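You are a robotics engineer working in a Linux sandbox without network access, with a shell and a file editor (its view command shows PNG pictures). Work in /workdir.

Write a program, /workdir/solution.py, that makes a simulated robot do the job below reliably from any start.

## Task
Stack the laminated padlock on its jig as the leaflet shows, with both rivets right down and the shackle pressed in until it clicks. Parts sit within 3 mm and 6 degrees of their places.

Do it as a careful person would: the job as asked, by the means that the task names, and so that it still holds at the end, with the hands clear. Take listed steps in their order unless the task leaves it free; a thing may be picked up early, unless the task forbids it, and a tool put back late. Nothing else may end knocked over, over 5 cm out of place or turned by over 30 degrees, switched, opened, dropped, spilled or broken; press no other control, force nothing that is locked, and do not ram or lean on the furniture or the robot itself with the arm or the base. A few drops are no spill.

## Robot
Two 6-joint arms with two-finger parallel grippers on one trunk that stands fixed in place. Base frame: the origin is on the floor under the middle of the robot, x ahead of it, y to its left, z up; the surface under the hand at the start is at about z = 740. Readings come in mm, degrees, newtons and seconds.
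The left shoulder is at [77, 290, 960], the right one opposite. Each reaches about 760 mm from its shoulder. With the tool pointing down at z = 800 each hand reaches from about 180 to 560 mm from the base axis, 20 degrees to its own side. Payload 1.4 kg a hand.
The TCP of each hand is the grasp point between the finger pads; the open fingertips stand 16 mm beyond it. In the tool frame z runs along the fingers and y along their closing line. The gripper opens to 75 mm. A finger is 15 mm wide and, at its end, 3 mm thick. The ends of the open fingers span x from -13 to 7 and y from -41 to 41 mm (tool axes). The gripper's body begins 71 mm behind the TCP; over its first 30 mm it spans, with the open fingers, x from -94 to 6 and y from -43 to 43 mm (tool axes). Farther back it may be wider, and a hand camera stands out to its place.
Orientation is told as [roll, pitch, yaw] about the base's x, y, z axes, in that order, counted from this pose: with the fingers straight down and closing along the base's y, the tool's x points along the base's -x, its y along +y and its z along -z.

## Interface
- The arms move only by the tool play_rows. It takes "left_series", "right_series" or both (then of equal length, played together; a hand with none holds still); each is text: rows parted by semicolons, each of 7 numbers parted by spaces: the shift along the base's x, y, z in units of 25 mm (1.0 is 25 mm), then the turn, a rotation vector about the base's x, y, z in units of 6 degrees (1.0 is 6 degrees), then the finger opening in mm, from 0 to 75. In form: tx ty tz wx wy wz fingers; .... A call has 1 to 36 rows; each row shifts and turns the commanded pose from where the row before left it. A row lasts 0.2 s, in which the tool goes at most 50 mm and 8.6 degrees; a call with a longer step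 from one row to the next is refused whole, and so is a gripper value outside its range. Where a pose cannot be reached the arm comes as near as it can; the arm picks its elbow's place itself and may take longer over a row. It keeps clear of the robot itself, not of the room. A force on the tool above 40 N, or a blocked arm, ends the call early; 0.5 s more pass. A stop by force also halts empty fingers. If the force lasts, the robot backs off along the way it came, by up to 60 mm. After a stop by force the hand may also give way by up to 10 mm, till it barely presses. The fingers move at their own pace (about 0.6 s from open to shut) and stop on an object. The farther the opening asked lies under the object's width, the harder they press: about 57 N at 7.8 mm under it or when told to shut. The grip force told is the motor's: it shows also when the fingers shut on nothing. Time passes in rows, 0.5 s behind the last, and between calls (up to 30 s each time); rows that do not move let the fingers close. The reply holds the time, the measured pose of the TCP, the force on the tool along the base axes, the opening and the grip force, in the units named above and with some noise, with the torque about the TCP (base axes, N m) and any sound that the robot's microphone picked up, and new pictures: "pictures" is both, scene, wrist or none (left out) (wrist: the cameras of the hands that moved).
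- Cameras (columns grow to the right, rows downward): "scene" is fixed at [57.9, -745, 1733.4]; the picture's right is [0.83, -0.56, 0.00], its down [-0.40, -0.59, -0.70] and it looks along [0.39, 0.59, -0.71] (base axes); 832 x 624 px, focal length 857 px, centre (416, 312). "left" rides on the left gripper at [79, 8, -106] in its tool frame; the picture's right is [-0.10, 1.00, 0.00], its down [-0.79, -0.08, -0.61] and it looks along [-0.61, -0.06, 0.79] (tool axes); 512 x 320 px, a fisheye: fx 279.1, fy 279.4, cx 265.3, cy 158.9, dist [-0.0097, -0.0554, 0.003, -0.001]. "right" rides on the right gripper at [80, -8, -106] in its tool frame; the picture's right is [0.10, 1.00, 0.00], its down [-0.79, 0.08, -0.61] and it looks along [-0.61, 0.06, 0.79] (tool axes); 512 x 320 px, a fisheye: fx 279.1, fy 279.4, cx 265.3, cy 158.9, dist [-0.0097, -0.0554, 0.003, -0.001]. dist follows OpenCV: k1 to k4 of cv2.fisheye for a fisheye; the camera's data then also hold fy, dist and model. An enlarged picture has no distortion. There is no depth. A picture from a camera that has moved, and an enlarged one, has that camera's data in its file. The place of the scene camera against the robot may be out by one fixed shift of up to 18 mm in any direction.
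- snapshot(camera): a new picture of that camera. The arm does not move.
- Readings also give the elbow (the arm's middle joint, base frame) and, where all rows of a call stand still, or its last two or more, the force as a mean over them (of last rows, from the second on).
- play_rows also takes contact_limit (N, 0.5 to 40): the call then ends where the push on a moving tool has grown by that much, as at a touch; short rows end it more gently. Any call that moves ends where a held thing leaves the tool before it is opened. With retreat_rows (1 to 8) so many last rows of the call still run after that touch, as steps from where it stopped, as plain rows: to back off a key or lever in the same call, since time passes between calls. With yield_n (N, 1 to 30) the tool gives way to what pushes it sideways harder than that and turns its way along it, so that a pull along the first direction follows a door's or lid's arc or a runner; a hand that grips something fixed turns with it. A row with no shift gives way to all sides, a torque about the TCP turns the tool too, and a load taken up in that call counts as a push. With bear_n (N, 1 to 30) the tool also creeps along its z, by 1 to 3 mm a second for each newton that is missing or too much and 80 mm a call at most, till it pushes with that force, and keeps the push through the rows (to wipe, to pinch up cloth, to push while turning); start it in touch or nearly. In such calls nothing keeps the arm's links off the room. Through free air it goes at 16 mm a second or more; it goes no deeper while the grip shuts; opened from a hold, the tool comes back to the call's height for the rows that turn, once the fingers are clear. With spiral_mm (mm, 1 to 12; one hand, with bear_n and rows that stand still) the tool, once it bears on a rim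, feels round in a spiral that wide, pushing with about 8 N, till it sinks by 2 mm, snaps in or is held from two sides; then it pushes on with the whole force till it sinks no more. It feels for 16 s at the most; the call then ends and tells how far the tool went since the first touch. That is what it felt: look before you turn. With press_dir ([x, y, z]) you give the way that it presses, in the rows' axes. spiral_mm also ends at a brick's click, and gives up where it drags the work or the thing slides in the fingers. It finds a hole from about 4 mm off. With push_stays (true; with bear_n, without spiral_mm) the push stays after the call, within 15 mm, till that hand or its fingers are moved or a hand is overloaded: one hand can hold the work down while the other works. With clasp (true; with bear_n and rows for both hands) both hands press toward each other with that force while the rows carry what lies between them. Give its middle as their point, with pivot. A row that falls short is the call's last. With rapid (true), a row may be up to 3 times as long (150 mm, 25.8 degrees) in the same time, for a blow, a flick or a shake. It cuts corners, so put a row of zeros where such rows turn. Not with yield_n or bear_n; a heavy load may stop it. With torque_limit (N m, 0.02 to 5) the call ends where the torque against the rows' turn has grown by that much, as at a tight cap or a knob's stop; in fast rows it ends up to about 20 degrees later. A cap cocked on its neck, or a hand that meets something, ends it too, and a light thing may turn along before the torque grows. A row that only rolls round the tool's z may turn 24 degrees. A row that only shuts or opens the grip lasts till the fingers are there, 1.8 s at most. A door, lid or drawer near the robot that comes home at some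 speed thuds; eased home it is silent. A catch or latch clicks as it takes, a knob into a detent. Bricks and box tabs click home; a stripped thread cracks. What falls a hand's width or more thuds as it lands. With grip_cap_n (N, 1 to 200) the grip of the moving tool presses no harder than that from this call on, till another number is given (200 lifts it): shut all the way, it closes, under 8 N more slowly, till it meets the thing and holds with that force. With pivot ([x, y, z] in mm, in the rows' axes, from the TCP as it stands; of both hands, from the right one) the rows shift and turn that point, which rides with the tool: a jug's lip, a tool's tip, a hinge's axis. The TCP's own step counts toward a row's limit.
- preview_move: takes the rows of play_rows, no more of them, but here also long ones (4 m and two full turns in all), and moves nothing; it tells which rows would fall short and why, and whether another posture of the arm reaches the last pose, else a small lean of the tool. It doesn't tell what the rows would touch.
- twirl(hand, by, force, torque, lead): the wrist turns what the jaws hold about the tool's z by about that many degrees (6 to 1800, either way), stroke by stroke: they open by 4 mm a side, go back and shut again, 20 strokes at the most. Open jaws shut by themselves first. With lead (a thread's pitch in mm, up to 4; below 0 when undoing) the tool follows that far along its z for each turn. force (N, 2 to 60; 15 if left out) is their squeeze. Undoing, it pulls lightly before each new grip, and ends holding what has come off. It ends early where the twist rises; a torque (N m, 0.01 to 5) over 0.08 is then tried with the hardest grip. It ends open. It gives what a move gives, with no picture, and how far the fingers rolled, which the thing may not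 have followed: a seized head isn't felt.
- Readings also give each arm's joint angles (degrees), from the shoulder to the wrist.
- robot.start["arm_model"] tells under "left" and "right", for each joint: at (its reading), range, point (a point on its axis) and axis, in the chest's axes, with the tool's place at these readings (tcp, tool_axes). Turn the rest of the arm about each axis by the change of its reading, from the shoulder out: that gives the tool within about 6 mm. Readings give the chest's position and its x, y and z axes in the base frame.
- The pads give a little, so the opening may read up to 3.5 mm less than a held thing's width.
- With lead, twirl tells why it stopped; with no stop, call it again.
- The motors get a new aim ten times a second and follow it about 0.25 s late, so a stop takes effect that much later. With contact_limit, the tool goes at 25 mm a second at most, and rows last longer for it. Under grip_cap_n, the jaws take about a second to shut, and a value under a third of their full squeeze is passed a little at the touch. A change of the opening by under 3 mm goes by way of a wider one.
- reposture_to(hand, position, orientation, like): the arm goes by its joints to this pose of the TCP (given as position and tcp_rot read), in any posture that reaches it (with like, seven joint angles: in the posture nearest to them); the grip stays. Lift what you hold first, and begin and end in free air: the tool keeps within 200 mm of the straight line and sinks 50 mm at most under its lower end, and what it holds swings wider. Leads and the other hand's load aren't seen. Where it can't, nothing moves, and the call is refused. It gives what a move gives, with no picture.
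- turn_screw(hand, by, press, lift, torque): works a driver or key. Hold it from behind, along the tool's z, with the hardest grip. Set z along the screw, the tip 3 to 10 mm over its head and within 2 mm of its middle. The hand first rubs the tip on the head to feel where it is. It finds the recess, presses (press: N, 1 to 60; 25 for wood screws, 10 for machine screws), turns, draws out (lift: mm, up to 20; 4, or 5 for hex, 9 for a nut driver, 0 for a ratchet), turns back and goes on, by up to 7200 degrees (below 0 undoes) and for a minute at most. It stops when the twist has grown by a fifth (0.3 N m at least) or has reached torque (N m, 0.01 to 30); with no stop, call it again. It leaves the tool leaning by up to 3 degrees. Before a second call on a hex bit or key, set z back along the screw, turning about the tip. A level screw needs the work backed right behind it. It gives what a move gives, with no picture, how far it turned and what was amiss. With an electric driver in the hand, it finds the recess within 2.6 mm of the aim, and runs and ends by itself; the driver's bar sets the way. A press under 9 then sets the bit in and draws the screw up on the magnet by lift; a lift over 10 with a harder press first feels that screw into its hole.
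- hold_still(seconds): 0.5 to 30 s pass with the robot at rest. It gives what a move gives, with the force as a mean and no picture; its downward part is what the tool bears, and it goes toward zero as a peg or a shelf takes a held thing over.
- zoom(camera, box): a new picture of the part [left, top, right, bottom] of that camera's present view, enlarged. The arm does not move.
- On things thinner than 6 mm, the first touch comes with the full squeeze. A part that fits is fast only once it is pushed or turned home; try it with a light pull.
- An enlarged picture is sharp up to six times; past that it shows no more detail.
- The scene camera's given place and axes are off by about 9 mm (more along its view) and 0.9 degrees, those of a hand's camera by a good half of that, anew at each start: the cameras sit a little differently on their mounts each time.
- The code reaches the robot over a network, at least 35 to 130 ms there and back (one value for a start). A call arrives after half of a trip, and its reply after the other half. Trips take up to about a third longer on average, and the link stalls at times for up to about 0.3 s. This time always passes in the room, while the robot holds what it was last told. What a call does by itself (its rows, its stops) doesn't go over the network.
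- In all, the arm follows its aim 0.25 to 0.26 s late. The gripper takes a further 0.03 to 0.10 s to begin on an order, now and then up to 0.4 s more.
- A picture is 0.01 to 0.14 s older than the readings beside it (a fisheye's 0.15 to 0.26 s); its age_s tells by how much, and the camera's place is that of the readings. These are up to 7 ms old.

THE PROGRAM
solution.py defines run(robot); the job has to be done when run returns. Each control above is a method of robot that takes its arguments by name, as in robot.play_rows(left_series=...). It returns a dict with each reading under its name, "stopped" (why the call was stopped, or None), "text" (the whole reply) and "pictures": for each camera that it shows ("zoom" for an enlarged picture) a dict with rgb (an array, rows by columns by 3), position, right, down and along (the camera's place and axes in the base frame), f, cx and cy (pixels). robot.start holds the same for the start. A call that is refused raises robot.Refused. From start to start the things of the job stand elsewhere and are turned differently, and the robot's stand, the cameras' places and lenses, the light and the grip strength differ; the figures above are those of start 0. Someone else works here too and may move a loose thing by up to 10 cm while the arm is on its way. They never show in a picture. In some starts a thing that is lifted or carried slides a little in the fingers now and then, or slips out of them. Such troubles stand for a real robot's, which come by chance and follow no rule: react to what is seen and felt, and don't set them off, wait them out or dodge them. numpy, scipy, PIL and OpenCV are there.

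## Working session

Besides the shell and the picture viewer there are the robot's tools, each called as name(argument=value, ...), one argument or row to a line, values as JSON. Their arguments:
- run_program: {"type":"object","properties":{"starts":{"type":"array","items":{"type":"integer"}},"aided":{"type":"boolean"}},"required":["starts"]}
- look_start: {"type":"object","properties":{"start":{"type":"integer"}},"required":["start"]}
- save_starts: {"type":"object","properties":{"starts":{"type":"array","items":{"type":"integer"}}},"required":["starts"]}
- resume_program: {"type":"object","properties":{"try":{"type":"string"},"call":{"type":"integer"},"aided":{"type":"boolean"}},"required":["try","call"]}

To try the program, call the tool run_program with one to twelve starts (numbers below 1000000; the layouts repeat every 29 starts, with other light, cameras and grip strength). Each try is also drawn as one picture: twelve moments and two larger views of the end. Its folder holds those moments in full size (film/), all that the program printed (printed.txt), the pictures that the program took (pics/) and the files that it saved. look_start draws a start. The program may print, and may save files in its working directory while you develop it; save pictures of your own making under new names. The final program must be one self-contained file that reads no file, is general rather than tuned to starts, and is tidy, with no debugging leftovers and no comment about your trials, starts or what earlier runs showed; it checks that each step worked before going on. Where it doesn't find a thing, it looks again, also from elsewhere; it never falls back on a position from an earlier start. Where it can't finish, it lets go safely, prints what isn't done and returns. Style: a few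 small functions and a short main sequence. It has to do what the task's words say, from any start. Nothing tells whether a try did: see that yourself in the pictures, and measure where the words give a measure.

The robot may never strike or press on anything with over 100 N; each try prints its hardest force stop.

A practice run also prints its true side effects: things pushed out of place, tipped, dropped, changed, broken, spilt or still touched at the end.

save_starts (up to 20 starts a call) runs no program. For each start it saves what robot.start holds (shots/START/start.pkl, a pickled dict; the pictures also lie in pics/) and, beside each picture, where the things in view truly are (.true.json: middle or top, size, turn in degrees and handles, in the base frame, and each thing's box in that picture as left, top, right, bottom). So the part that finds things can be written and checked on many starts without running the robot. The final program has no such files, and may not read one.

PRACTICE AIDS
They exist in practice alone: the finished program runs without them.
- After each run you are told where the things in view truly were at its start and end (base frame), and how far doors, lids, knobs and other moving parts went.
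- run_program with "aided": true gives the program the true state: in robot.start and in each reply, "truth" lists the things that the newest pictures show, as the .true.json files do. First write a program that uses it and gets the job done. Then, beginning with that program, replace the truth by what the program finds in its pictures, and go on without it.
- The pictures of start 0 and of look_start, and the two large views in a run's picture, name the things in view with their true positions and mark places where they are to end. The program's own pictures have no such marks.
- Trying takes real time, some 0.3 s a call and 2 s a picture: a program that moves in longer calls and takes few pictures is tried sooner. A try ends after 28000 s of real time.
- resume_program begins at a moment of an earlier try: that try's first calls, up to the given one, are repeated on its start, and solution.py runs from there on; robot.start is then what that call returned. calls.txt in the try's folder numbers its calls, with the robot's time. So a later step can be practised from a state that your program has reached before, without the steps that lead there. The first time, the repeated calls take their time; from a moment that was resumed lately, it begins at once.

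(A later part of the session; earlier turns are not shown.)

```bash
cd /workdir && cat dev/p0_head.py dev/p1_geom.py dev/p2_fit.py dev/p3_shapes.py
```

```text
import copy
import itertools

import cv2
import numpy as np
from numpy.linalg import inv, norm
from scipy.spatial import ConvexHull
from scipy.spatial.transform import Rotation as Rot


DOWN = np.diag([-1., 1, -1])
JOINTS = [0, 1, 3, 4, 5, 6]
ROW_UNITS = np.array([25., 25, 25, 6, 6, 6])

TABLE = 741.5
PEDESTAL, PIN_TIPS, RISER = 6.2, 41.2, 10.
RIVET_STANDS, SHACKLE_STAND = [(-50, -48), (-2, -48)], (36.4, 24.2)
WOOD, STEEL = (150, 112, 76), (170, 172, 178)


SURE, FOUND, FAIR = .55, .47, .42
LEVEL, ANY_WAY = [3, 3, .1, 0, 0, 6], [4, 4, 4, 10, 10, 10]
FRICTION = np.array([.06, .5, .26, .24, .18, .12])
DRIFT = np.array([10, 10, 12, 2, 2, 2])
STICKY = np.array([1, 6, 3, .3, .2, .03])
WEIGHTS = np.array([1, 1, .4, .4, .3, .5])
SLACK = np.array([.1, .15, .25, .25, .2, .1])


class Trouble(Exception):
    """Something that keeps a step from going on, but may be put right."""


class Failure(Exception):
    """Something that ends the job."""


def require(condition, trouble):
    if not condition:
        raise Trouble(trouble)


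# ---------------------------------------------------------------- geometry

def pose(p=(0, 0, 0), R=None):
    T = np.eye(4)
    T[:3, 3] = p
    if R is not None:
        T[:3, :3] = R
    return T


def turn(axis, degrees):
    return Rot.from_euler(axis, degrees, degrees=True).as_matrix()


def apply(T, P):
    return np.asarray(P, float) @ T[:3, :3].T + T[:3, 3]


def unit(v):
    return v / (np.linalg.norm(v, axis=-1, keepdims=True) + 1e-12)


def nudge(T, step):
    """T shifted (mm) and turned (degrees) about its own axes."""
    return T @ pose(step[:3], Rot.from_rotvec(step[3:], degrees=True).as_matrix())


def between(A, B):
    """The step that nudges A onto B."""
    D = inv(A) @ B
    return np.r_[D[:3, 3], Rot.from_matrix(D[:3, :3]).as_rotvec(degrees=True)]


def moved(T, step):
    """T shifted (mm) and turned (degrees) about the room's axes, through its own origin."""
    return pose(T[:3, 3] + step[:3], Rot.from_rotvec(step[3:], degrees=True).as_matrix() @ T[:3, :3])


def offset(A, B):
    """The step that moves A onto B."""
    return np.r_[B[:3, 3] - A[:3, 3], Rot.from_matrix(B[:3, :3] @ A[:3, :3].T).as_rotvec(degrees=True)]


def raised(T, height):
    return pose((0, 0, height)) @ T


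def tool_at(p, yaw=0., lean=0., roll=0.):
    """The tool at p, turned by yaw, its fingers leaning forward and sideways from straight down."""
    return pose(p, turn('z', yaw) @ turn('x', roll) @ turn('y', -lean) @ DOWN)


def sweep(A, B):
    """Poses of the tool on a straight line from A to B; it turns through yaw 0, as the wrist must."""
    a, b = [np.r_[T[:3, 3], Rot.from_matrix(T[:3, :3] @ DOWN).as_euler('yxz', degrees=True)] for T in (A, B)]
    return [pose(c[:3], turn('yxz', c[3:]) @ DOWN) for c in np.linspace(a, b, int(norm((b - a) * [1, 1, 0, 2, 2, 2]) / 25) + 2)]


def yaw_of(T):
    return np.degrees(np.arctan2(-T[0, 1], T[1, 1]))


def tilt_of(T):
    return np.degrees(np.arccos(min(1, abs(T[2, 2]))))


def angle_between(a, b):
    return np.degrees(np.arccos(np.clip(np.dot(a, b), -1, 1)))


def rectangle(hx, hy, corner=0., at=(0, 0)):
    """Outline of a rectangle, anticlockwise, with rounded corners."""
    arc = np.radians([0, 30, 60, 90] if corner else [0])
    return np.vstack([np.c_[sx * (hx - corner) + corner * np.cos(arc + k * np.pi / 2),
                            sy * (hy - corner) + corner * np.sin(arc + k * np.pi / 2)]
                      for k, (sx, sy) in enumerate([(1, 1), (-1, 1), (-1, -1), (1, -1)])]) + at


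def disc(r, at=(0, 0), n=12):
    a = np.arange(n) * 2 * np.pi / n
    return r * np.c_[np.cos(a), np.sin(a)] + at


def lifted(outline, z):
    return np.c_[outline, np.full(len(outline), float(z))]


class Solid:
    """A convex body, kept as its corners and its bounding planes."""

    def __init__(self, corners, planes=None):
        self.corners = np.asarray(corners, float)
        self.planes = np.unique(ConvexHull(corners).equations.round(6), axis=0) if planes is None else planes

    def at(self, T):
        return Solid(apply(T, self.corners), self.planes @ inv(T))

    def gap(self, P):
        return (P @ self.planes[:, :3].T + self.planes[:, 3]).max(1)

    def hides(self, eye, P, margin):
        """Which points lie behind the body, grown by margin, as seen from eye."""
        a = self.planes[:, :3] @ eye + self.planes[:, 3] - margin
        b = (P - eye) @ self.planes[:, :3].T
        t = -a / np.where(np.abs(b) < 1e-9, 1e-9, b)
        enter, leave = np.where(b < 0, t, 0).max(1), np.where(b < 0, np.inf, t).min(1)
        clear = 1 - (2 * max(margin, 0) + 1) / np.linalg.norm(P - eye, axis=1)
        return (enter < leave) & (enter < clear)


def prism(outline, z0, z1):
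    return Solid(np.vstack([lifted(outline, z0), lifted(outline, z1)]))


# Edge samples are rows of: point (3), direction (3), weight.

def lines(A, B, step=2., weight=1.):
    rows = [np.zeros((0, 7))]
    for a, b in zip(np.atleast_2d(A), np.atleast_2d(B)):
        n = int(np.linalg.norm(b - a) / step + .93) or 1
        P = a + (np.arange(n)[:, None] + .5) / n * (b - a)
        rows.append(np.c_[P, np.tile(unit(b - a), (n, 1)), np.full(n, weight)])
    return np.vstack(rows)


def loop(outline, z, step=2., weight=1.):
    P = lifted(outline, z)
    return lines(P, np.roll(P, -1, 0), step, weight)


def ring(r, at, z, n=16, weight=1.):
    u = disc(1, n=n)
    return np.c_[lifted(r * u + at, z), -u[:, 1], u[:, 0], np.zeros(n), np.full(n, weight)]


def facing(edges, eye):
    """Which samples of an anticlockwise level loop have their outer side toward eye."""
    sight = eye - edges[:, :3]
    return edges[:, 4] * sight[:, 0] - edges[:, 3] * sight[:, 1] > 0


def rod(axis, r, eye, weight=1.):
    """Both contours of a round bar along a row of points."""
    along = unit(np.gradient(axis, axis=0))
    side = unit(np.cross(along, axis - eye)) * r
    return np.vstack([np.c_[axis + s * side, along, np.full(len(axis), weight)] for s in (1, -1)])


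def upright(at, z0, z1, n):
    return np.linspace([*at, z0], [*at, z1], n)
# ---------------------------------------------------------------- fitting shapes to pictures

def camera_of(picture):
    axes = np.c_[picture['right'], picture['down'], picture['along']]
    return pose(picture['position'], Rot.from_matrix(axes).as_matrix())


def vivid(change):
    """A change of colour, with its hue weighted over its brightness."""
    return 2.65 * change - 1.65 * change.mean(-1, keepdims=True)


def grain_of(image):
    """For each pixel, the direction across its edge, as cosine and sine of the doubled angle; 0 where there is none."""
    dx, dy = [vivid(2 * change) for change in np.gradient(image, axis=(1, 0))]
    xx, yy, xy = (dx * dx).mean(2), (dy * dy).mean(2), (dx * dy).mean(2)
    return np.dstack([xx - yy, 2 * xy]) / (xx + yy + .1 ** 2)[..., None]


def doubled(normal):
    return np.c_[normal[:, 0] ** 2 - normal[:, 1] ** 2, 2 * normal.prod(1)]


def bands(grain, blur):
    return cv2.GaussianBlur(grain, (0, 0), blur) - .6 * cv2.GaussianBlur(grain, (0, 0), 3 * blur)


def peaks(response, count, apart=5):
    """Flat indices of the highest local maxima of a map."""
    tops = np.flatnonzero(response == cv2.dilate(response, np.ones((apart, apart))))
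    return tops[np.argsort(-response.flat[tops])[:count]]


class View:
    """An undistorted picture.

    T is the camera's pose, blockers are the solids in its way, in its own axes, and free the pixels whose edges count."""

    def __init__(self, picture):
        self.T = camera_of(picture)
        self.f, self.centre = picture['f'], np.array([picture['cx'], picture['cy']]) - .5
        self.rgb = np.asarray(picture['rgb'])[..., :3]
        self.size = np.array(self.rgb.shape[1::-1])
        self.image = cv2.GaussianBlur(np.log(self.rgb.astype(np.float32) + 25), (0, 0), .7)
        self.grain, self.free, self.blockers = grain_of(self.image), np.ones(self.rgb.shape[:2], np.float32), []

    def past(self, solids, margin):
        """The same view with more solids in its way."""
        view = copy.copy(self)
        view.blockers = self.blockers + [(solid.at(inv(self.T)), margin) for solid in solids]
        return view

    def without(self, shape):
        """The same view with the edges struck out that a shape in the room accounts for."""
        view, edges = copy.copy(self), self.edges_of(shape, pose())
        view.free = self.free.copy()
        width = 2 + 1.2 * self.f / norm(edges[:, :3] - self.T[:3, 3], axis=1)
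        for a, b, w in zip(*[self.pixels(edges[:, :3] + k * edges[:, 3:6]).round().astype(int).tolist() for k in (-1.2, 1.2)], width):
            cv2.line(view.free, a, b, 0, int(w))
        view.grain = self.grain * view.free[..., None]
        return view

    def pixels(self, P):
        C = apply(inv(self.T), P)
        return C[..., :2] / np.maximum(C[..., 2:], 1) * self.f + self.centre

    def sees(self, P):
        uv, C = self.pixels(P), apply(inv(self.T), P)
        ok = ((uv > 3) & (uv < self.size - 4)).all(1)
        for solid, margin in self.blockers:
            ok[ok] = ~solid.hides(np.zeros(3), C[ok], margin)
        return ok

    def sample(self, uv, image=None):
        uv = uv.astype(np.float32)
        return cv2.remap(self.image if image is None else image, uv[..., 0], uv[..., 1],
                         cv2.INTER_LINEAR, borderMode=cv2.BORDER_REPLICATE)

    def edges_of(self, shape, T):
        """The samples of a shape that this view can see."""
        edges = shape(apply(inv(T), self.T[:3, 3]))
        return edges[self.sees(apply(T, edges[:, :3]))]

    def project(self, edges, T):
        uv = self.pixels(apply(T, edges[:, :3]))
        along = unit(self.pixels(apply(T, edges[:, :3] + .1 * edges[:, 3:6])) - uv)
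        return uv, along[:, ::-1] * [1, -1]

    def match(self, uv, normal, spread):
        """For each sample, the offset along its normal to the likeliest edge, and that edge's strength."""
        offsets = np.arange(-int(2.5 * spread) - 3, int(2.5 * spread) + 4.)
        grid = uv[:, None] + offsets[:, None] * normal[:, None]
        side = normal[:, None, ::-1] * [1.3, -1.3]
        colour = (self.sample(grid - side) + self.sample(grid) + self.sample(grid + side)) / 3
        g = np.sqrt((vivid(colour[:, 2:] - colour[:, :-2]) ** 2).mean(2))
        before, here, after = g[:, :-2], g[:, 1:-1], g[:, 2:]
        offsets = offsets[2:-2] + (after - before) / (2 * np.maximum(2 * here - before - after, 1e-6))
        strength = here ** 2 / (here ** 2 + .07 ** 2) * ((here >= before) & (here > after)) * self.sample(grid[:, 2:-2], self.free)
        best = (strength * here ** .3 * np.exp(-.5 * np.clip(offsets / spread, -9, 9) ** 2)).argmax(1)
        rows = np.arange(len(uv))
        return np.clip(offsets[rows, best], -99, 99), strength[rows, best]


def guesses(view, shape, T, give, count):
    """Poses about T at which the shape's edges run along the grain of the picture."""
    edges = view.edges_of(shape, T)
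    if len(edges) < 10:
        return []
    edges = edges[::len(edges) // 250 + 1]
    uv, normal = view.project(edges, T)
    grain = doubled(normal) * edges[:, 6:]
    flow = np.array([100 * (view.pixels(apply(nudge(T, step / 100), edges[:, :3])) - uv).ravel() for step in np.diag(give)])
    modes, sizes, _ = np.linalg.svd(flow, full_matrices=False)
    sizes = sizes / len(uv) ** .5
    found = [(0, k * modes[:, 2]) for k in np.linspace(-2.4, 2.4, 7)]
    for k, n, span, blur, keep in ((0, 41, 2.6, max(sizes * [.065, 0, .3, .6, 0, 0]), 2), (2, 11, .65, sizes[4] / 2, 1)):
        grid = np.stack(np.meshgrid(np.linspace(-span, span, n), np.linspace(-2.6, 2.6, n)), -1).reshape(-1, 2) @ modes[:, k:k + 2].T
        starts, found, image = found, [], bands(view.grain, np.clip(blur, 1.5, 7))
        for steps in (start + grid for _, start in starts):
            response = (view.sample(uv + (steps @ flow).reshape(len(steps), -1, 2), image) * grain).sum((1, 2))
            response *= np.exp(-.02 * (steps ** 2).sum(1))
            found += [(response[i], steps[i]) for i in peaks(response.reshape(n, n), keep)]
    distinct = []
    for _, step in sorted(found, key=lambda guess: -guess[0]):
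        if all(norm((step - other) @ modes * sizes) > 3 for other in distinct):
            distinct.append(step)
    return [nudge(T, step * give) for step in distinct[:count]]


def fit(view, shape, T, give, anchor):
    """Moves T till the shape's edges lie on edges of the picture; gives the pose and its score.

    give is how far each of its shifts (mm) and turns (degrees) may be from the anchor pose."""
    stiff = 1 / np.maximum(give, 1e-3) ** 2
    for spread in (6, 4, 3, 2, 1.5, 1, 1):
        edges = view.edges_of(shape, T)
        if len(edges) < 4:
            return T, 0.
        uv, normal = view.project(edges, T)
        gap, strength = view.match(uv, normal, spread)
        M = inv(view.T) @ T
        C = apply(M, edges[:, :3])
        push = np.c_[normal, -(normal * C[:, :2]).sum(1) / C[:, 2]] * view.f / C[:, 2:] @ M[:3, :3]
        J, step, away = np.c_[push, np.radians(np.cross(edges[:, :3], push))], np.zeros(6), between(anchor, T)
        for scale in np.array([1.5, 1, .7, .5, .5]) * spread:
            trust = strength * edges[:, 6] / (1 + ((gap - J @ step) / scale) ** 2) ** 2 / (1 + .5 * spread ** 2)
            step = np.linalg.solve(J.T * trust @ J + np.diag(stiff), J.T @ (trust * gap) - stiff * away)
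        T = nudge(T, step)
    return T, score(view, shape, T)


def score(view, shape, T):
    """The share of the shape's visible edges that lie on edges of the picture."""
    edges = view.edges_of(shape, T)
    if not len(edges):
        return 0.
    gap, strength = view.match(*view.project(edges, T), 1.)
    return edges[:, 6] @ (strength * np.exp(-.5 * (gap / .9) ** 2)) / (edges[:, 6].sum() + 8)


def best(fits):
    return max(fits, key=lambda found: found[1], default=(None, 0.))


def leading(fits, count):
    return sorted(fits, key=lambda found: -found[1])[:count]


def seek(view, shape, T, give, count=4):
    """Like fit, for a shape that may lie farther from T than its edges lie from other edges."""
    give = np.asarray(give, float)
    return best(fit(view, shape, start, give, T) for start in [T, *guesses(view, shape, T, give, count)])


# ---------------------------------------------------------------- what things look like
# A shape is a function that gives the edge samples which can be seen from a point, all in the thing's own axes.

def joined(*shapes):
    return lambda eye: np.vstack([np.zeros((0, 7))] + [shape(eye) if callable(shape) else shape for shape in shapes])


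def placed(shape, T):
    def edges(eye):
        rows = shape(apply(inv(T), eye))
        return np.c_[apply(T, rows[:, :3]), rows[:, 3:6] @ T[:3, :3].T, rows[:, 6]]
    return edges


def behind(shape, solids, margin=-.4):
    def edges(eye):
        rows = shape(eye)
        for solid in solids:
            rows = rows[~solid.hides(eye, rows[:, :3], margin)]
        return rows
    return edges


def below(shape, z):
    def edges(eye):
        rows = shape(eye)
        return rows[rows[:, 2] < z]
    return edges


def front(edges):
    return lambda eye: edges[facing(edges, eye)]


def back(edges):
    return lambda eye: edges[~facing(edges, eye)]


def block(outline, z0, z1, step=2.):
    return joined(loop(outline, z1, step), front(loop(outline, z0, step)))


def shaft(r, at, z0, z1, n=10):
    return lambda eye: rod(upright(at, z0, z1, n), r, eye)


def turned(profile, at=(0, 0), n=36):
    """Points all round a turned body with this profile of radii and heights."""
    return np.vstack([lifted(disc(r, at, n), z) for r, z in profile])


def contour(points, step=1.5, weight=1.):
    """The outline of the convex body that has these corners."""
    def edges(eye):
        sight = (points - eye) @ np.linalg.svd([points[0] - eye])[2].T
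        corners = points[cv2.convexHull(np.float32(sight[:, 1:] / sight[:, :1]), returnPoints=False).ravel()]
        corners = np.vstack([corners, corners[0]])
        way = np.r_[0, norm(np.diff(corners, axis=0), axis=1).cumsum()]
        here, ahead = [np.c_[tuple(np.interp(np.arange(0, way[-1] - .5, step) + on, way, c) for c in corners.T)] for on in (0, .5)]
        return np.c_[(here + ahead) / 2, unit(ahead - here), np.full(len(here), weight)]
    return edges


def can(r, at, z0, z1):
    return joined(ring(r, at, z1, 20), front(ring(r, at, z0, 20)), shaft(r, at, z0 + 1, z1 - 1, 8))


def fingers(opening):
    def one(side):
        def line(a, b, n):
            a, b = [np.array([x, side * (opening / 2 + y), z]) for x, y, z in (a, b)]
            return lines(a, b, norm(b - a) / n)
        return np.vstack([line((6, 2.99, 14.5), (6.2, 7.52, -11.4), 16), line((6.2, 7.52, -11.4), (6.5, 19.3, -40), 20),
                          line((6, 1.1, 16), (6, 2.1, 16), 3), line((4, 0, 15.8), (-4.5, 0, 15.8), 5),
                          line((-5.9, 0, 15.8), (-29.2, 0, -15), 24)])
    return joined(one(1), one(-1))


def finger_sections(opening, side):
    """Corners of the cuts through a finger, from its tip to the gripper's body."""
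    cuts = [(16, -5.9, 3), (-12, -27, 7.6), (-41, -55, 19.6), (-64, -94, 27)]
    return np.array([[(x, side * (opening / 2 + y), z) for x in (6.2, far) for y in (0, thick)] for z, far, thick in cuts])


def gripper_solids(opening):
    cuts = [finger_sections(opening, side) for side in (1, -1)]
    return [Solid(np.vstack(cut[k:k + 2])) for cut in cuts for k in range(3)] + [prism(rectangle(50, 45, at=(-44, 0)), -101, -64)]


def gripper_cloud(opening):
    """Points all over the fingers, the gripper's body and its camera."""
    square = np.array(list(itertools.product(np.linspace(-1, 1, 6), repeat=2)))
    points = [lifted(square * (22, 30) + (79, 0), -84), lifted(square * (50, 45) + (-44, 0), -64)]
    for side in (1, -1):
        cuts = finger_sections(opening, side)
        rails = np.vstack([np.linspace(a, b, 10) for a, b in zip(cuts, cuts[1:])])
        points.append(np.linspace(rails[:, :2], rails[:, 2:], 7).reshape(-1, 3))
    return np.vstack(points)


class Thing:
    """Something of known shape and colour, its y along its long side.

    T is its pose, stacked its shape on top of the stack, and lying its tilt when it has fallen over.
    necks are the places (point, direction, width) across which it can be gripped to be moved about.
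    A score under faint means that it is not where it is expected."""

    def __init__(self, name, shape, solids, outline, top, colour, lying=0, necks=()):
        self.name, self.shape, self.solids, self.colour = name, shape, solids, np.log(np.add(colour, 25.))
        self.outline, self.top, self.lying, self.T, self.stacked = outline, top, lying, None, shape
        self.width, self.length = np.ptp(outline, axis=0)
        self.round, self.middle = self.length < self.width + .1, np.array([0, 0, top / 2])
        self.squat, self.faint = lying and top < self.width, .35 if self.round else .41
        self.necks = necks if lying else [((0, 0, 3.5), (0, 1, 0), self.width)]

    def bodies(self):
        return [solid.at(self.T) for solid in self.solids]

    def corners(self, T=None):
        return apply(self.T if T is None else T, np.vstack([solid.corners for solid in self.solids]))

    def fallen(self, step):
        """The turns in which it may lie, about so many degrees apart; a flat thing may lean any way."""
        if self.lying:
            return list(turn('yz', list(itertools.product((self.lying, -self.lying)[:2 - self.round], range(0, 360, step)))))
        return list(turn('yxz', list(itertools.product(range(-72, 96, 3 * step), range(-48, 49, 2 * step), range(0, 180, step)))))

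    def shown(self, R, eye):
        """The turn R, or for a flat thing its other side up if that faces eye; None if it is seen edge-on."""
        face = 1 if self.lying else R[:, 2] @ unit(eye)
        return R if face > .28 else R @ DOWN if face < -.28 else None

    def border(self):
        """Points just inside and just outside its top face."""
        rim = loop(self.outline, self.top, self.width / 4)
        out = np.cross(rim[:, 3:6], [0, 0, 1]) * np.clip(self.width / 14, 2, 7)
        return rim[:, :3] - out, rim[:, :3] + out


def board(name, hx, hy, thickness, colour, shapes=(), solids=()):
    outline = rectangle(hx, hy)
    screws = [ring(3.5, at, .9, 12) for at in rectangle(hx - 6.8, hy - 6.8)]
    thing = Thing(name, joined(block(outline, -thickness, 0, 3.), *screws, *shapes),
                  [prism(outline, -thickness, 0), *solids], outline, 0, colour)
    thing.level = TABLE + thickness
    return thing


def make_jig():
    pedestal, pins = rectangle(15, 36), [(9.5, 25), (-9.5, -25)]
    shapes = [block(pedestal, 0, PEDESTAL), loop(rectangle(4.6, 31.3, at=(33.5, 0)), 0), *[shaft(2, at, 10, 38, 12) for at in pins]]
    return board('jig', 43.8, 57.8, 9.1, (85, 100, 115), shapes,
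                 [prism(pedestal, 0, PEDESTAL), *[prism(disc(2, at, 6), 0, PIN_TIPS) for at in pins]])


def make_plate_tray():
    risers = [rectangle(10, 26.5, at=(x, y)) for x in (-64, 0, 64) for y in (-48, 48)]
    return board('plate tray', 97, 89, 6.4, WOOD, [], [prism(riser, 0, RISER) for riser in risers])


def make_parts_tray():
    blocks = [(rectangle(5.2, 8, at=(-49.5, 0)), 0, 9.6), (rectangle(9.9, 28, at=SHACKLE_STAND), 0, 22.1)]
    return board('parts tray', 80, 75, 6.5, WOOD, [block(*b) for b in blocks] + [can(6.24, at, 0, 14.3) for at in RIVET_STANDS],
                 [prism(*b) for b in blocks] + [prism(disc(6.24, at), 0, 14.3) for at in RIVET_STANDS])


def make_plate(name, colour, *holes):
    outline = rectangle(16.5, 32, 7)
    layers = [front(loop(outline, z, 4., .3)) for z in (5 / 3, 10 / 3)]
    holes = joined(*[ring(2.43, at, 5, 12) for at in rectangle(9.5, 25)], *holes)
    plate = Thing(name, joined(block(outline, 0, 5), *layers, holes), [prism(outline, 0, 5)], outline, 5, colour)
    plate.stacked = joined(back(loop(outline, 5)), holes)
    return plate


def make_plates():
    legs = [ring(5.27, (0, y), 5, 20) for y in (-17, 17)]
    half = np.array([(7.5, 12.1), (5.3, 12.1), (5.3, 18), (2.6, 22.3), (-2.6, 22.3), (-5.3, 18), (-5.3, 12.1), (-7.5, 12.1)])
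    return [make_plate('keyhole plate', (50, 105, 195), ring(5.33, (0, 0), 5, 20)),
            *[make_plate('core plate', (160, 162, 170), ring(8.45, (0, 0), 5, 28), *legs) for _ in range(3)],
            make_plate('latch plate', (165, 135, 40), loop(np.vstack([half, -half]), 5)),
            make_plate('shackle plate', (55, 54, 58), *legs)]


def make_cylinder():
    body, stem = [(7.3, 0), (7.9, .8), (7.9, 14.2), (7.3, 15)], [(2.45, 14), (2.45, 19.3), (2.03, 19.72)]
    solids = [Solid(turned(body, n=12)), Solid(turned(stem, n=8))]
    shape = behind(joined(contour(turned(body)), contour(turned(stem), 1.2)), solids)
    return Thing('lock cylinder', shape, solids, disc(7.9), 15, (185, 140, 35), 90)


def make_bar():
    outline = rectangle(6.94, 11.55, 2.75)
    return Thing('locking bar', joined(block(outline, 0, 4.3, 1.2), ring(3.2, (0, 0), 4.3)), [prism(outline, 0, 4.3)], outline, 4.3, (175, 100, 45))


def make_rivet():
    shank, head = [(.4, 0), (1.92, 2.2), (1.92, 32)], [(3.6, 30), (4.1, 30.5), (4.1, 32.7), (3.08, 34)]
    solids = [Solid(turned(shank, n=8)), Solid(turned(head, n=12))]
    shape = behind(joined(contour(turned(shank), 1.2, .7), contour(turned(head), .8), ring(3.08, (0, 0), 34, 14)), solids)
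    return Thing('rivet', shape, solids, disc(4.1), 34, STEEL, 86, [((0, 0, z), (0, 0, 1), 3.84) for z in (10, 20)])


def make_shackle():
    """Its long leg is at +y."""
    bow = np.array([(0, 17 * np.cos(a), 42.9 + 17 * np.sin(a)) for a in np.linspace(0, np.pi, 25)])
    axis = np.vstack([upright((0, 17), 3, 41, 20), bow, upright((0, -17), 41, 13.3, 15)])
    ball = 4.7 * np.vstack([np.eye(3), -np.eye(3), unit(np.array(list(itertools.product((-1, 1), repeat=3))))])
    knots = np.vstack([(0, 17, 4.7), bow[::6], (0, -17, 15)])
    solids = [Solid(np.vstack([a + ball, b + ball])) for a, b in zip(knots, knots[1:])]
    ends = [below(contour(turned([(3.45, z), (4.66, z + 1.8), (4.66, 40)], (0, y)), .8, .6), z + 2) for y, z in ((17, 0), (-17, 10.3))]
    necks = [(axis[k], axis[k + 1] - axis[k - 1], 9.3) for k in (6, 14, 24, 28, 32, 36, 40, 51)]
    return Thing('shackle', joined(lambda eye: rod(axis, 4.66, eye), *ends), solids, rectangle(4.7, 21.7), 60, STEEL, 90, necks)
```

```bash
cd /workdir && cat dev/p4_hand.py dev/p5_spot.py
```

```text
# ---------------------------------------------------------------- the arms

class Hand:
    """One arm. The motors tell the pose read, which is off by error; aim is the pose last commanded, which they miss by drift.

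    part is what the fingers hold, hold its pose in the tool's axes, taken that pose as it was gripped,
    source where it came from, and tries how often it may yet be taken to its seat with this grasp."""

    def __init__(self, robot, side):
        self.robot, self.side, self.model = robot, side, robot.start['arm_model'][side]
        self.lens, self.sign = robot.start['pictures'][side], 1 if side == 'left' else -1
        self.grip, self.heard, self.tries = 75, '', 0
        self.part = self.hold = self.taken = self.source = None
        self.error, self.drift, self.skew, self.twist, self.fixes = np.zeros(6), np.zeros(6), pose(), 0, []
        self.note(robot.start)
        self.aim = self.located_at = self.read
        self.mount = inv(self.read) @ camera_of(self.lens)

    @property
    def T(self):
        return moved(self.read, self.error_at(self.read))

    def error_at(self, read):
        """The error last found, carried over to another place: the room may be turned by twist against the arm."""
        x, y = read[:2, 3] - self.located_at[:2, 3]
        return self.error + [-self.twist * y, self.twist * x, 0, 0, 0, 0]

    def reading_at(self, T):
        return moved(T, -self.error_at(moved(T, -self.error)))

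    def note(self, reply):
        self.reply, self.opening = reply, reply[self.side + '_opening']
        self.joints = np.array(reply[self.side + '_joint angles'], float)
        self.read = pose(reply[self.side + '_position'], turn('xyz', reply[self.side + '_tcp_rot']) @ DOWN)
        self.heard += str(reply.get('heard', ''))
        self.carry()

    def carry(self):
        if self.part:
            self.part.T = self.T @ self.hold

    def chain(self, joints):
        """The tool's pose at these joint angles, and its Jacobian in mm and degrees."""
        model, T, axes = self.model, pose(self.reply['chest position']), []
        for i in JOINTS:
            axis, point = unit(np.array(model['axis'][i], float)), np.array(model['point'][i], float)
            axes.append((T[:3, :3] @ axis, apply(T, point)))
            R = Rot.from_rotvec(axis * (joints[i] - model['at'][i]), degrees=True).as_matrix()
            T = T @ pose(point - R @ point, R)
        T = T @ pose(model['tcp'], Rot.from_matrix(np.transpose(model['tool_axes'])).as_matrix())
        return T, np.array([[*np.radians(np.cross(axis, T[:3, 3] - point)), *axis] for axis, point in axes]).T

    def bend(self, goal):
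        """How far the elbow is bent at that pose; 0 if the arm does not get there with its joints off their limits."""
        goal, joints = self.reading_at(goal), np.array(self.model['at'], float)
        low, high = (np.array(self.model['range'], float) + [4, -4])[JOINTS].T
        low[2] = 15
        for _ in range(16):
            T, J = self.chain(joints)
            if norm(offset(T, goal)) < .2:
                return joints[3]
            joints[JOINTS] = np.clip(joints[JOINTS] + np.clip(np.linalg.solve(J, offset(T, goal)), -20, 20), low, high)
        return 0

    def strain(self, goal):
        """A cost that grows as the arm nears full stretch, where it no longer follows well."""
        bend = self.bend(goal)
        return max(0, 52 - bend) / 4 + max(0, 38 - bend) if bend > 24 else np.inf

    def play(self, poses, **options):
        rows = []
        for T in poses:
            rows.append(' '.join(f'{v:.5f}' for v in [*offset(self.aim, T) / ROW_UNITS, self.grip]))
            self.aim = T
        self.note(self.robot.play_rows(**{self.side + '_series': ';'.join(rows)}, **options))
        log('  play', self.side[0], len(rows), 'read-aim', offset(self.aim, self.read), 'F', np.array(self.reply[self.side + '_wrist_force']), 'open', self.opening, self.reply['stopped'] or '', sound(self.reply))  #D
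        if self.reply['stopped'] or 'out of reach' in self.reply['text']:
            self.aim, self.drift = self.read, np.zeros(6)
            raise Trouble(self.reply['stopped'] or f'the {self.side} arm fell short')

    def path(self, corners, pace):
        """Poses a row apart on straight lines through the corners."""
        poses = [self.aim]
        for corner in corners:
            start, step = poses[-1], offset(poses[-1], corner)
            n = int(max(norm(step[:3]) / pace, norm(step[3:]) / 5)) + 1
            poses += [moved(start, step * (k + 1) / n) for k in range(n)]
        return poses[1:] + poses[-1:]

    def aim_for(self, goal, start):
        """The command that brings the tool from start to goal against its joints' friction."""
        J = self.chain(self.joints)[1]
        return moved(self.reading_at(goal), self.drift + J @ (FRICTION * np.tanh(np.linalg.solve(J, offset(start, goal)) / SLACK)))

    def go(self, *goals, pace=25., free=True):
        """Moves through the goals; what it misses the last by in free air is made up for from then on."""
        poses = self.path([self.aim_for(goal, start) for start, goal in zip((self.T, *goals), goals)], pace)
        for k in range(0, len(poses), 36):
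            self.play(poses[k:k + 36])
        self.drift = np.clip(self.drift + .3 * free * offset(self.T, goals[-1]), -DRIFT, DRIFT)

    def miss(self, goal):
        return norm(offset(self.T, goal) * WEIGHTS)

    def settle(self, goal, within):
        """Moves to a goal nearby and corrects till the readings are within so many mm of it.

        The last corrections fall mostly to the wrist, which sticks less than shoulder and elbow."""
        for k in range(5):
            if self.miss(goal) < within:
                break
            J, miss = self.chain(self.joints)[1], offset(self.T, goal)
            A, sticky = J * WEIGHTS[:, None], STICKY / (1 + self.miss(goal) ** 2 / 4) * (norm(miss[3:]) < 2.5)
            self.go(moved(self.T, J @ np.linalg.solve(A.T @ A + np.diag(sticky), A.T @ (miss * WEIGHTS))), pace=12.)
        log(' settle', k, offset(goal, self.T), 'drift', self.drift)  #D

    def fingers_to(self, opening):
        self.grip = opening
        self.play([self.aim] * 3)

    def shift(self, step, about):
        """Adds a step, made about that pose, to the command."""
        self.play([moved(about, step) @ inv(about) @ self.aim] * 2)

    def box_for(self, points):
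        """The part of the fisheye picture that holds these points of the room."""
        points = apply(inv(self.T @ self.skew @ self.mount), points)
        radial = norm(points[:, :2], axis=1, keepdims=True) + 1e-9
        angle = np.minimum(np.arctan2(radial, points[:, 2:]), 1.1)
        bent = angle * np.polyval([*self.lens['dist'][::-1], 1], angle ** 2)
        uv = np.clip(self.lens['f'] * bent * points[:, :2] / radial + [self.lens['cx'], self.lens['cy']], 0, [512, 320])
        middle, half = (uv.min(0) + uv.max(0)) / 2, np.maximum(np.ptp(uv, axis=0) / 2, 40)
        return [int(v) for v in np.r_[np.maximum(middle - half, 0), np.minimum(middle + half, [512, 320])]]

    def look(self, points):
        """An enlarged view of these points of the room."""
        view = View(self.robot.zoom(camera=self.side, box=self.box_for(points))['pictures']['zoom'])
        self.read = moved(self.read, np.r_[view.T[:3, 3] - (self.read @ self.mount)[:3, 3], 0, 0, 0])
        self.carry()
        view.T = self.T @ self.skew @ inv(self.read) @ view.T
        return view.past([solid.at(self.T) for solid in gripper_solids(self.opening)], 1.)

    def calibrate(self):
        """Finds how the camera sits on the gripper from a view of the open fingers."""
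        for _ in range(3):
            view = self.look(apply(self.T, [(6, y, z) for y in (-65, 65) for z in (-30, 30)]))
            view.blockers = []
            T, quality = seek(view, fingers(75), self.T, [7, 7, 7, .35, .35, .35], 8)
            show(view, [(fingers(75), T)], 'self %.2f' % quality, between(self.T, T))  #D
            if quality > .55:
                self.skew = inv(T) @ self.T @ self.skew
                return
            self.go(moved(self.T, np.array([10, 25 * self.sign, -10, 0, 0, 0])))
        raise Trouble(f'the {self.side} camera does not show its fingers')

    def correct(self, view, seen, true):
        """Takes in that what the view shows at the pose seen is at the pose true."""
        self.error, self.located_at = offset(self.read, true @ inv(seen) @ self.T), self.read
        self.fixes.append([*self.read[:2, 3], *self.error[:2]])
        x, y, dx, dy = (self.fixes - np.mean(self.fixes, 0)).T
        self.twist = (x @ dy - y @ dx) / (x @ x + y @ y + 2500)
        view.T = true @ inv(seen) @ view.T
        self.carry()


# ---------------------------------------------------------------- finding things

def bodies_of(things):
    return [body for thing in things for body in thing.bodies()]


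def box_about(p, hx, hy):
    return lifted(rectangle(hx, hy, at=p[:2]), p[2])


def plan_about(middle, level, reach, pitch):
    """A level square grid of points."""
    steps = np.arange(-reach, reach, pitch)
    return np.dstack([*np.meshgrid(steps + middle[0], steps + middle[1]), np.full((len(steps),) * 2, level)])


def matches(plan, turns, maps, anchor, apart):
    """The peaks of the maps, one for each turn, and the poses there; anchor is the thing's point that lies on the plan."""
    which, response = np.argmax(maps, 0), np.max(maps, 0)
    found = [k for k in peaks(response, 6, apart) if response.flat[k] > .4 * response.max()]
    return [(pose(plan.reshape(-1, 3)[k], turns[which.flat[k]]) @ pose(-np.array(anchor)), response.flat[k]) for k in found]


def colour_matches(view, thing, level, middle, reach):
    """Level poses within reach of middle at which the thing's top face stands out by its colour."""
    pitch = np.clip(thing.width / 14, 1.5, 3)
    plan = plan_about(middle, level + thing.top, reach, pitch)
    n, shade = len(plan), view.sample(view.pixels(plan)) - thing.colour
    grey = shade.mean(2, keepdims=True)
    unlike = ((shade - grey) ** 2).sum(2) / (.12 + .2 * thing.colour.std()) ** 2 + (grey[..., 0] / .45) ** 2
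    like = np.float32(np.where(view.sees(plan.reshape(-1, 3)).reshape(n, n), np.exp(-.5 * unlike), .15))
    turns, maps = [turn('z', yaw) for yaw in ([0] if thing.round else range(-85, 91, 5))], []
    for R in turns:
        shifts = np.round(np.array(thing.border()) @ R.T / pitch).astype(int)
        pad = np.abs(shifts).max()
        padded = np.pad(like, pad, constant_values=.15)
        inside, outside = [sum(padded[pad + y:, pad + x:][:n, :n] for x, y, _ in shift) / len(shift) for shift in shifts]
        maps.append(inside - outside)
    return matches(plan, turns, maps, (0, 0, thing.top), 9)


def outline_matches(view, part, level, middle, reach):
    """Poses within reach of middle at which the outline of the fallen part runs along edges of the picture."""
    pitch, eye = .5 + part.length / 64, view.T[:3, 3] - [*middle[:2], level]
    plan = plan_about(middle, level, reach + .5 * max(part.top, part.length), pitch)
    uv = view.pixels(plan)
    seen = view.sample(uv, view.free) * view.sees(plan.reshape(-1, 3)).reshape(uv.shape[:2])
    grain = bands(grain_of(view.sample(uv)) * seen[..., None], 1.3)
    turns, maps = [R for R in (part.shown(R, eye) for R in part.fallen(8)) if R is not None], []
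    for R in turns:
        edges = placed(part.shape, pose(-R @ part.middle, R))(eye)
        here, ahead = [(P - (P - eye) * P[:, 2:] / (P[:, 2:] - eye[2]))[:, :2] for P in (edges[:, :3], edges[:, :3] + .1 * edges[:, 3:6])]
        cells = np.round(here[:, ::-1] / pitch).astype(int)
        half = np.abs(cells).max(0)
        stencil = np.zeros((*(2 * half + 1), 2), np.float32)
        np.add.at(stencil, tuple((cells + half).T), -doubled(unit(ahead - here)) * edges[:, 6:])
        maps.append(sum(cv2.filter2D(grain[..., k], -1, stencil[..., k], borderType=cv2.BORDER_CONSTANT) for k in (0, 1)) / edges[:, 6].sum())
    return matches(plan, turns, maps, part.middle, 13)


def landed(view, part, T, solids):
    """T slid along the line of sight till the part's lowest side lies on what is under it."""
    middle, corners = apply(T, part.middle), part.corners(T)
    base, sight = corners[:, 2].min(), view.T[:3, 3] - middle
    foot = [*corners[corners[:, 2] < base + .7, :2].mean(0), base + .1]
    shifts = np.outer(TABLE + np.arange(0, 50, .2) - base, sight / sight[2])
    free = view.sees(middle + shifts)
    for solid in solids:
        free &= solid.gap(foot + shifts) > 0
    return pose(shifts[free.argmax()]) @ T


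def seek_part(view, part, T, give, count, R=np.eye(3)):
    """Like seek, with give about level axes through the part's middle; it starts turned by R about these."""
    level = pose(apply(T, part.middle))
    own = pose(R=R) @ inv(level) @ T
    found, quality = seek(view, placed(part.shape, own), level, give, count)
    return found @ own, quality


def seek_loose(view, part, T, give, count, R=np.eye(3)):
    """Like seek_part; a flat part seen edge-on does not count, since any straight line would pass for it."""
    T, quality = seek_part(view, part, T, give, count, R)
    return T, quality * (part.shown(T[:3, :3], view.T[:3, 3] - T[:3, 3]) is not None)


def sightings(view, part, middle, reach, solids):
    """The likeliest poses of a part that lies loose within reach of middle: first upright, then fallen."""
    def likeliest(found, give):
        fits = [seek_loose(view, part, landed(view, part, T, solids), give, 2) for T, _ in leading(found, 10)]
        log('  sightings', [(apply(T, part.middle).round().tolist(), round(float(q), 2)) for T, q in fits])  #D
        return [T for T, quality in leading(fits, 3) if quality > .15]

    if part.top < 20:
        yield from likeliest(colour_matches(view, part, TABLE + 12, middle, reach), LEVEL)
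    tiles = plan_about(middle + reach / 3, 0, reach, reach / 1.499).reshape(-1, 3)
    found = [match for tile in tiles for match in outline_matches(view, part, TABLE + 15, tile, reach / 3)]
    yield from likeliest(found, LEVEL if part.lying else ANY_WAY)


def scrutinise(view, part, T, solids):
    """The pose of a loose part near T; a squat one may stand or lie any way. It counts as tilted only if that fits clearly better."""
    turns = [R @ T[:3, :3].T for R in [np.eye(3), *part.fallen(20)]] if part.squat else [np.eye(3)]
    plain = best(seek_loose(view, part, T, LEVEL, 2, R) for R in turns)
    free = best(seek_loose(view, part, plain[0], ANY_WAY, 2, turn('xy', tilt)) for tilt in [(0, 0), *disc(22, n=6)])
    borne = seek_loose(view, part, landed(view, part, free[0], solids), [1, 1, .1, 2, 2, 2], 0)
    log('  scrutinise', part.name, '%.2f' % plain[1], apply(plain[0], part.middle), 'borne %.2f' % borne[1], apply(borne[0], part.middle), '%.0f' % tilt_of(borne[0]), 'free %.2f' % free[1], apply(free[0], part.middle), '%.0f' % tilt_of(free[0]))  #D
    return best([plain, (borne[0], borne[1] - .04), (free[0], free[1] - .1 if free[0][2, 3] > borne[0][2, 3] else 0)])
```

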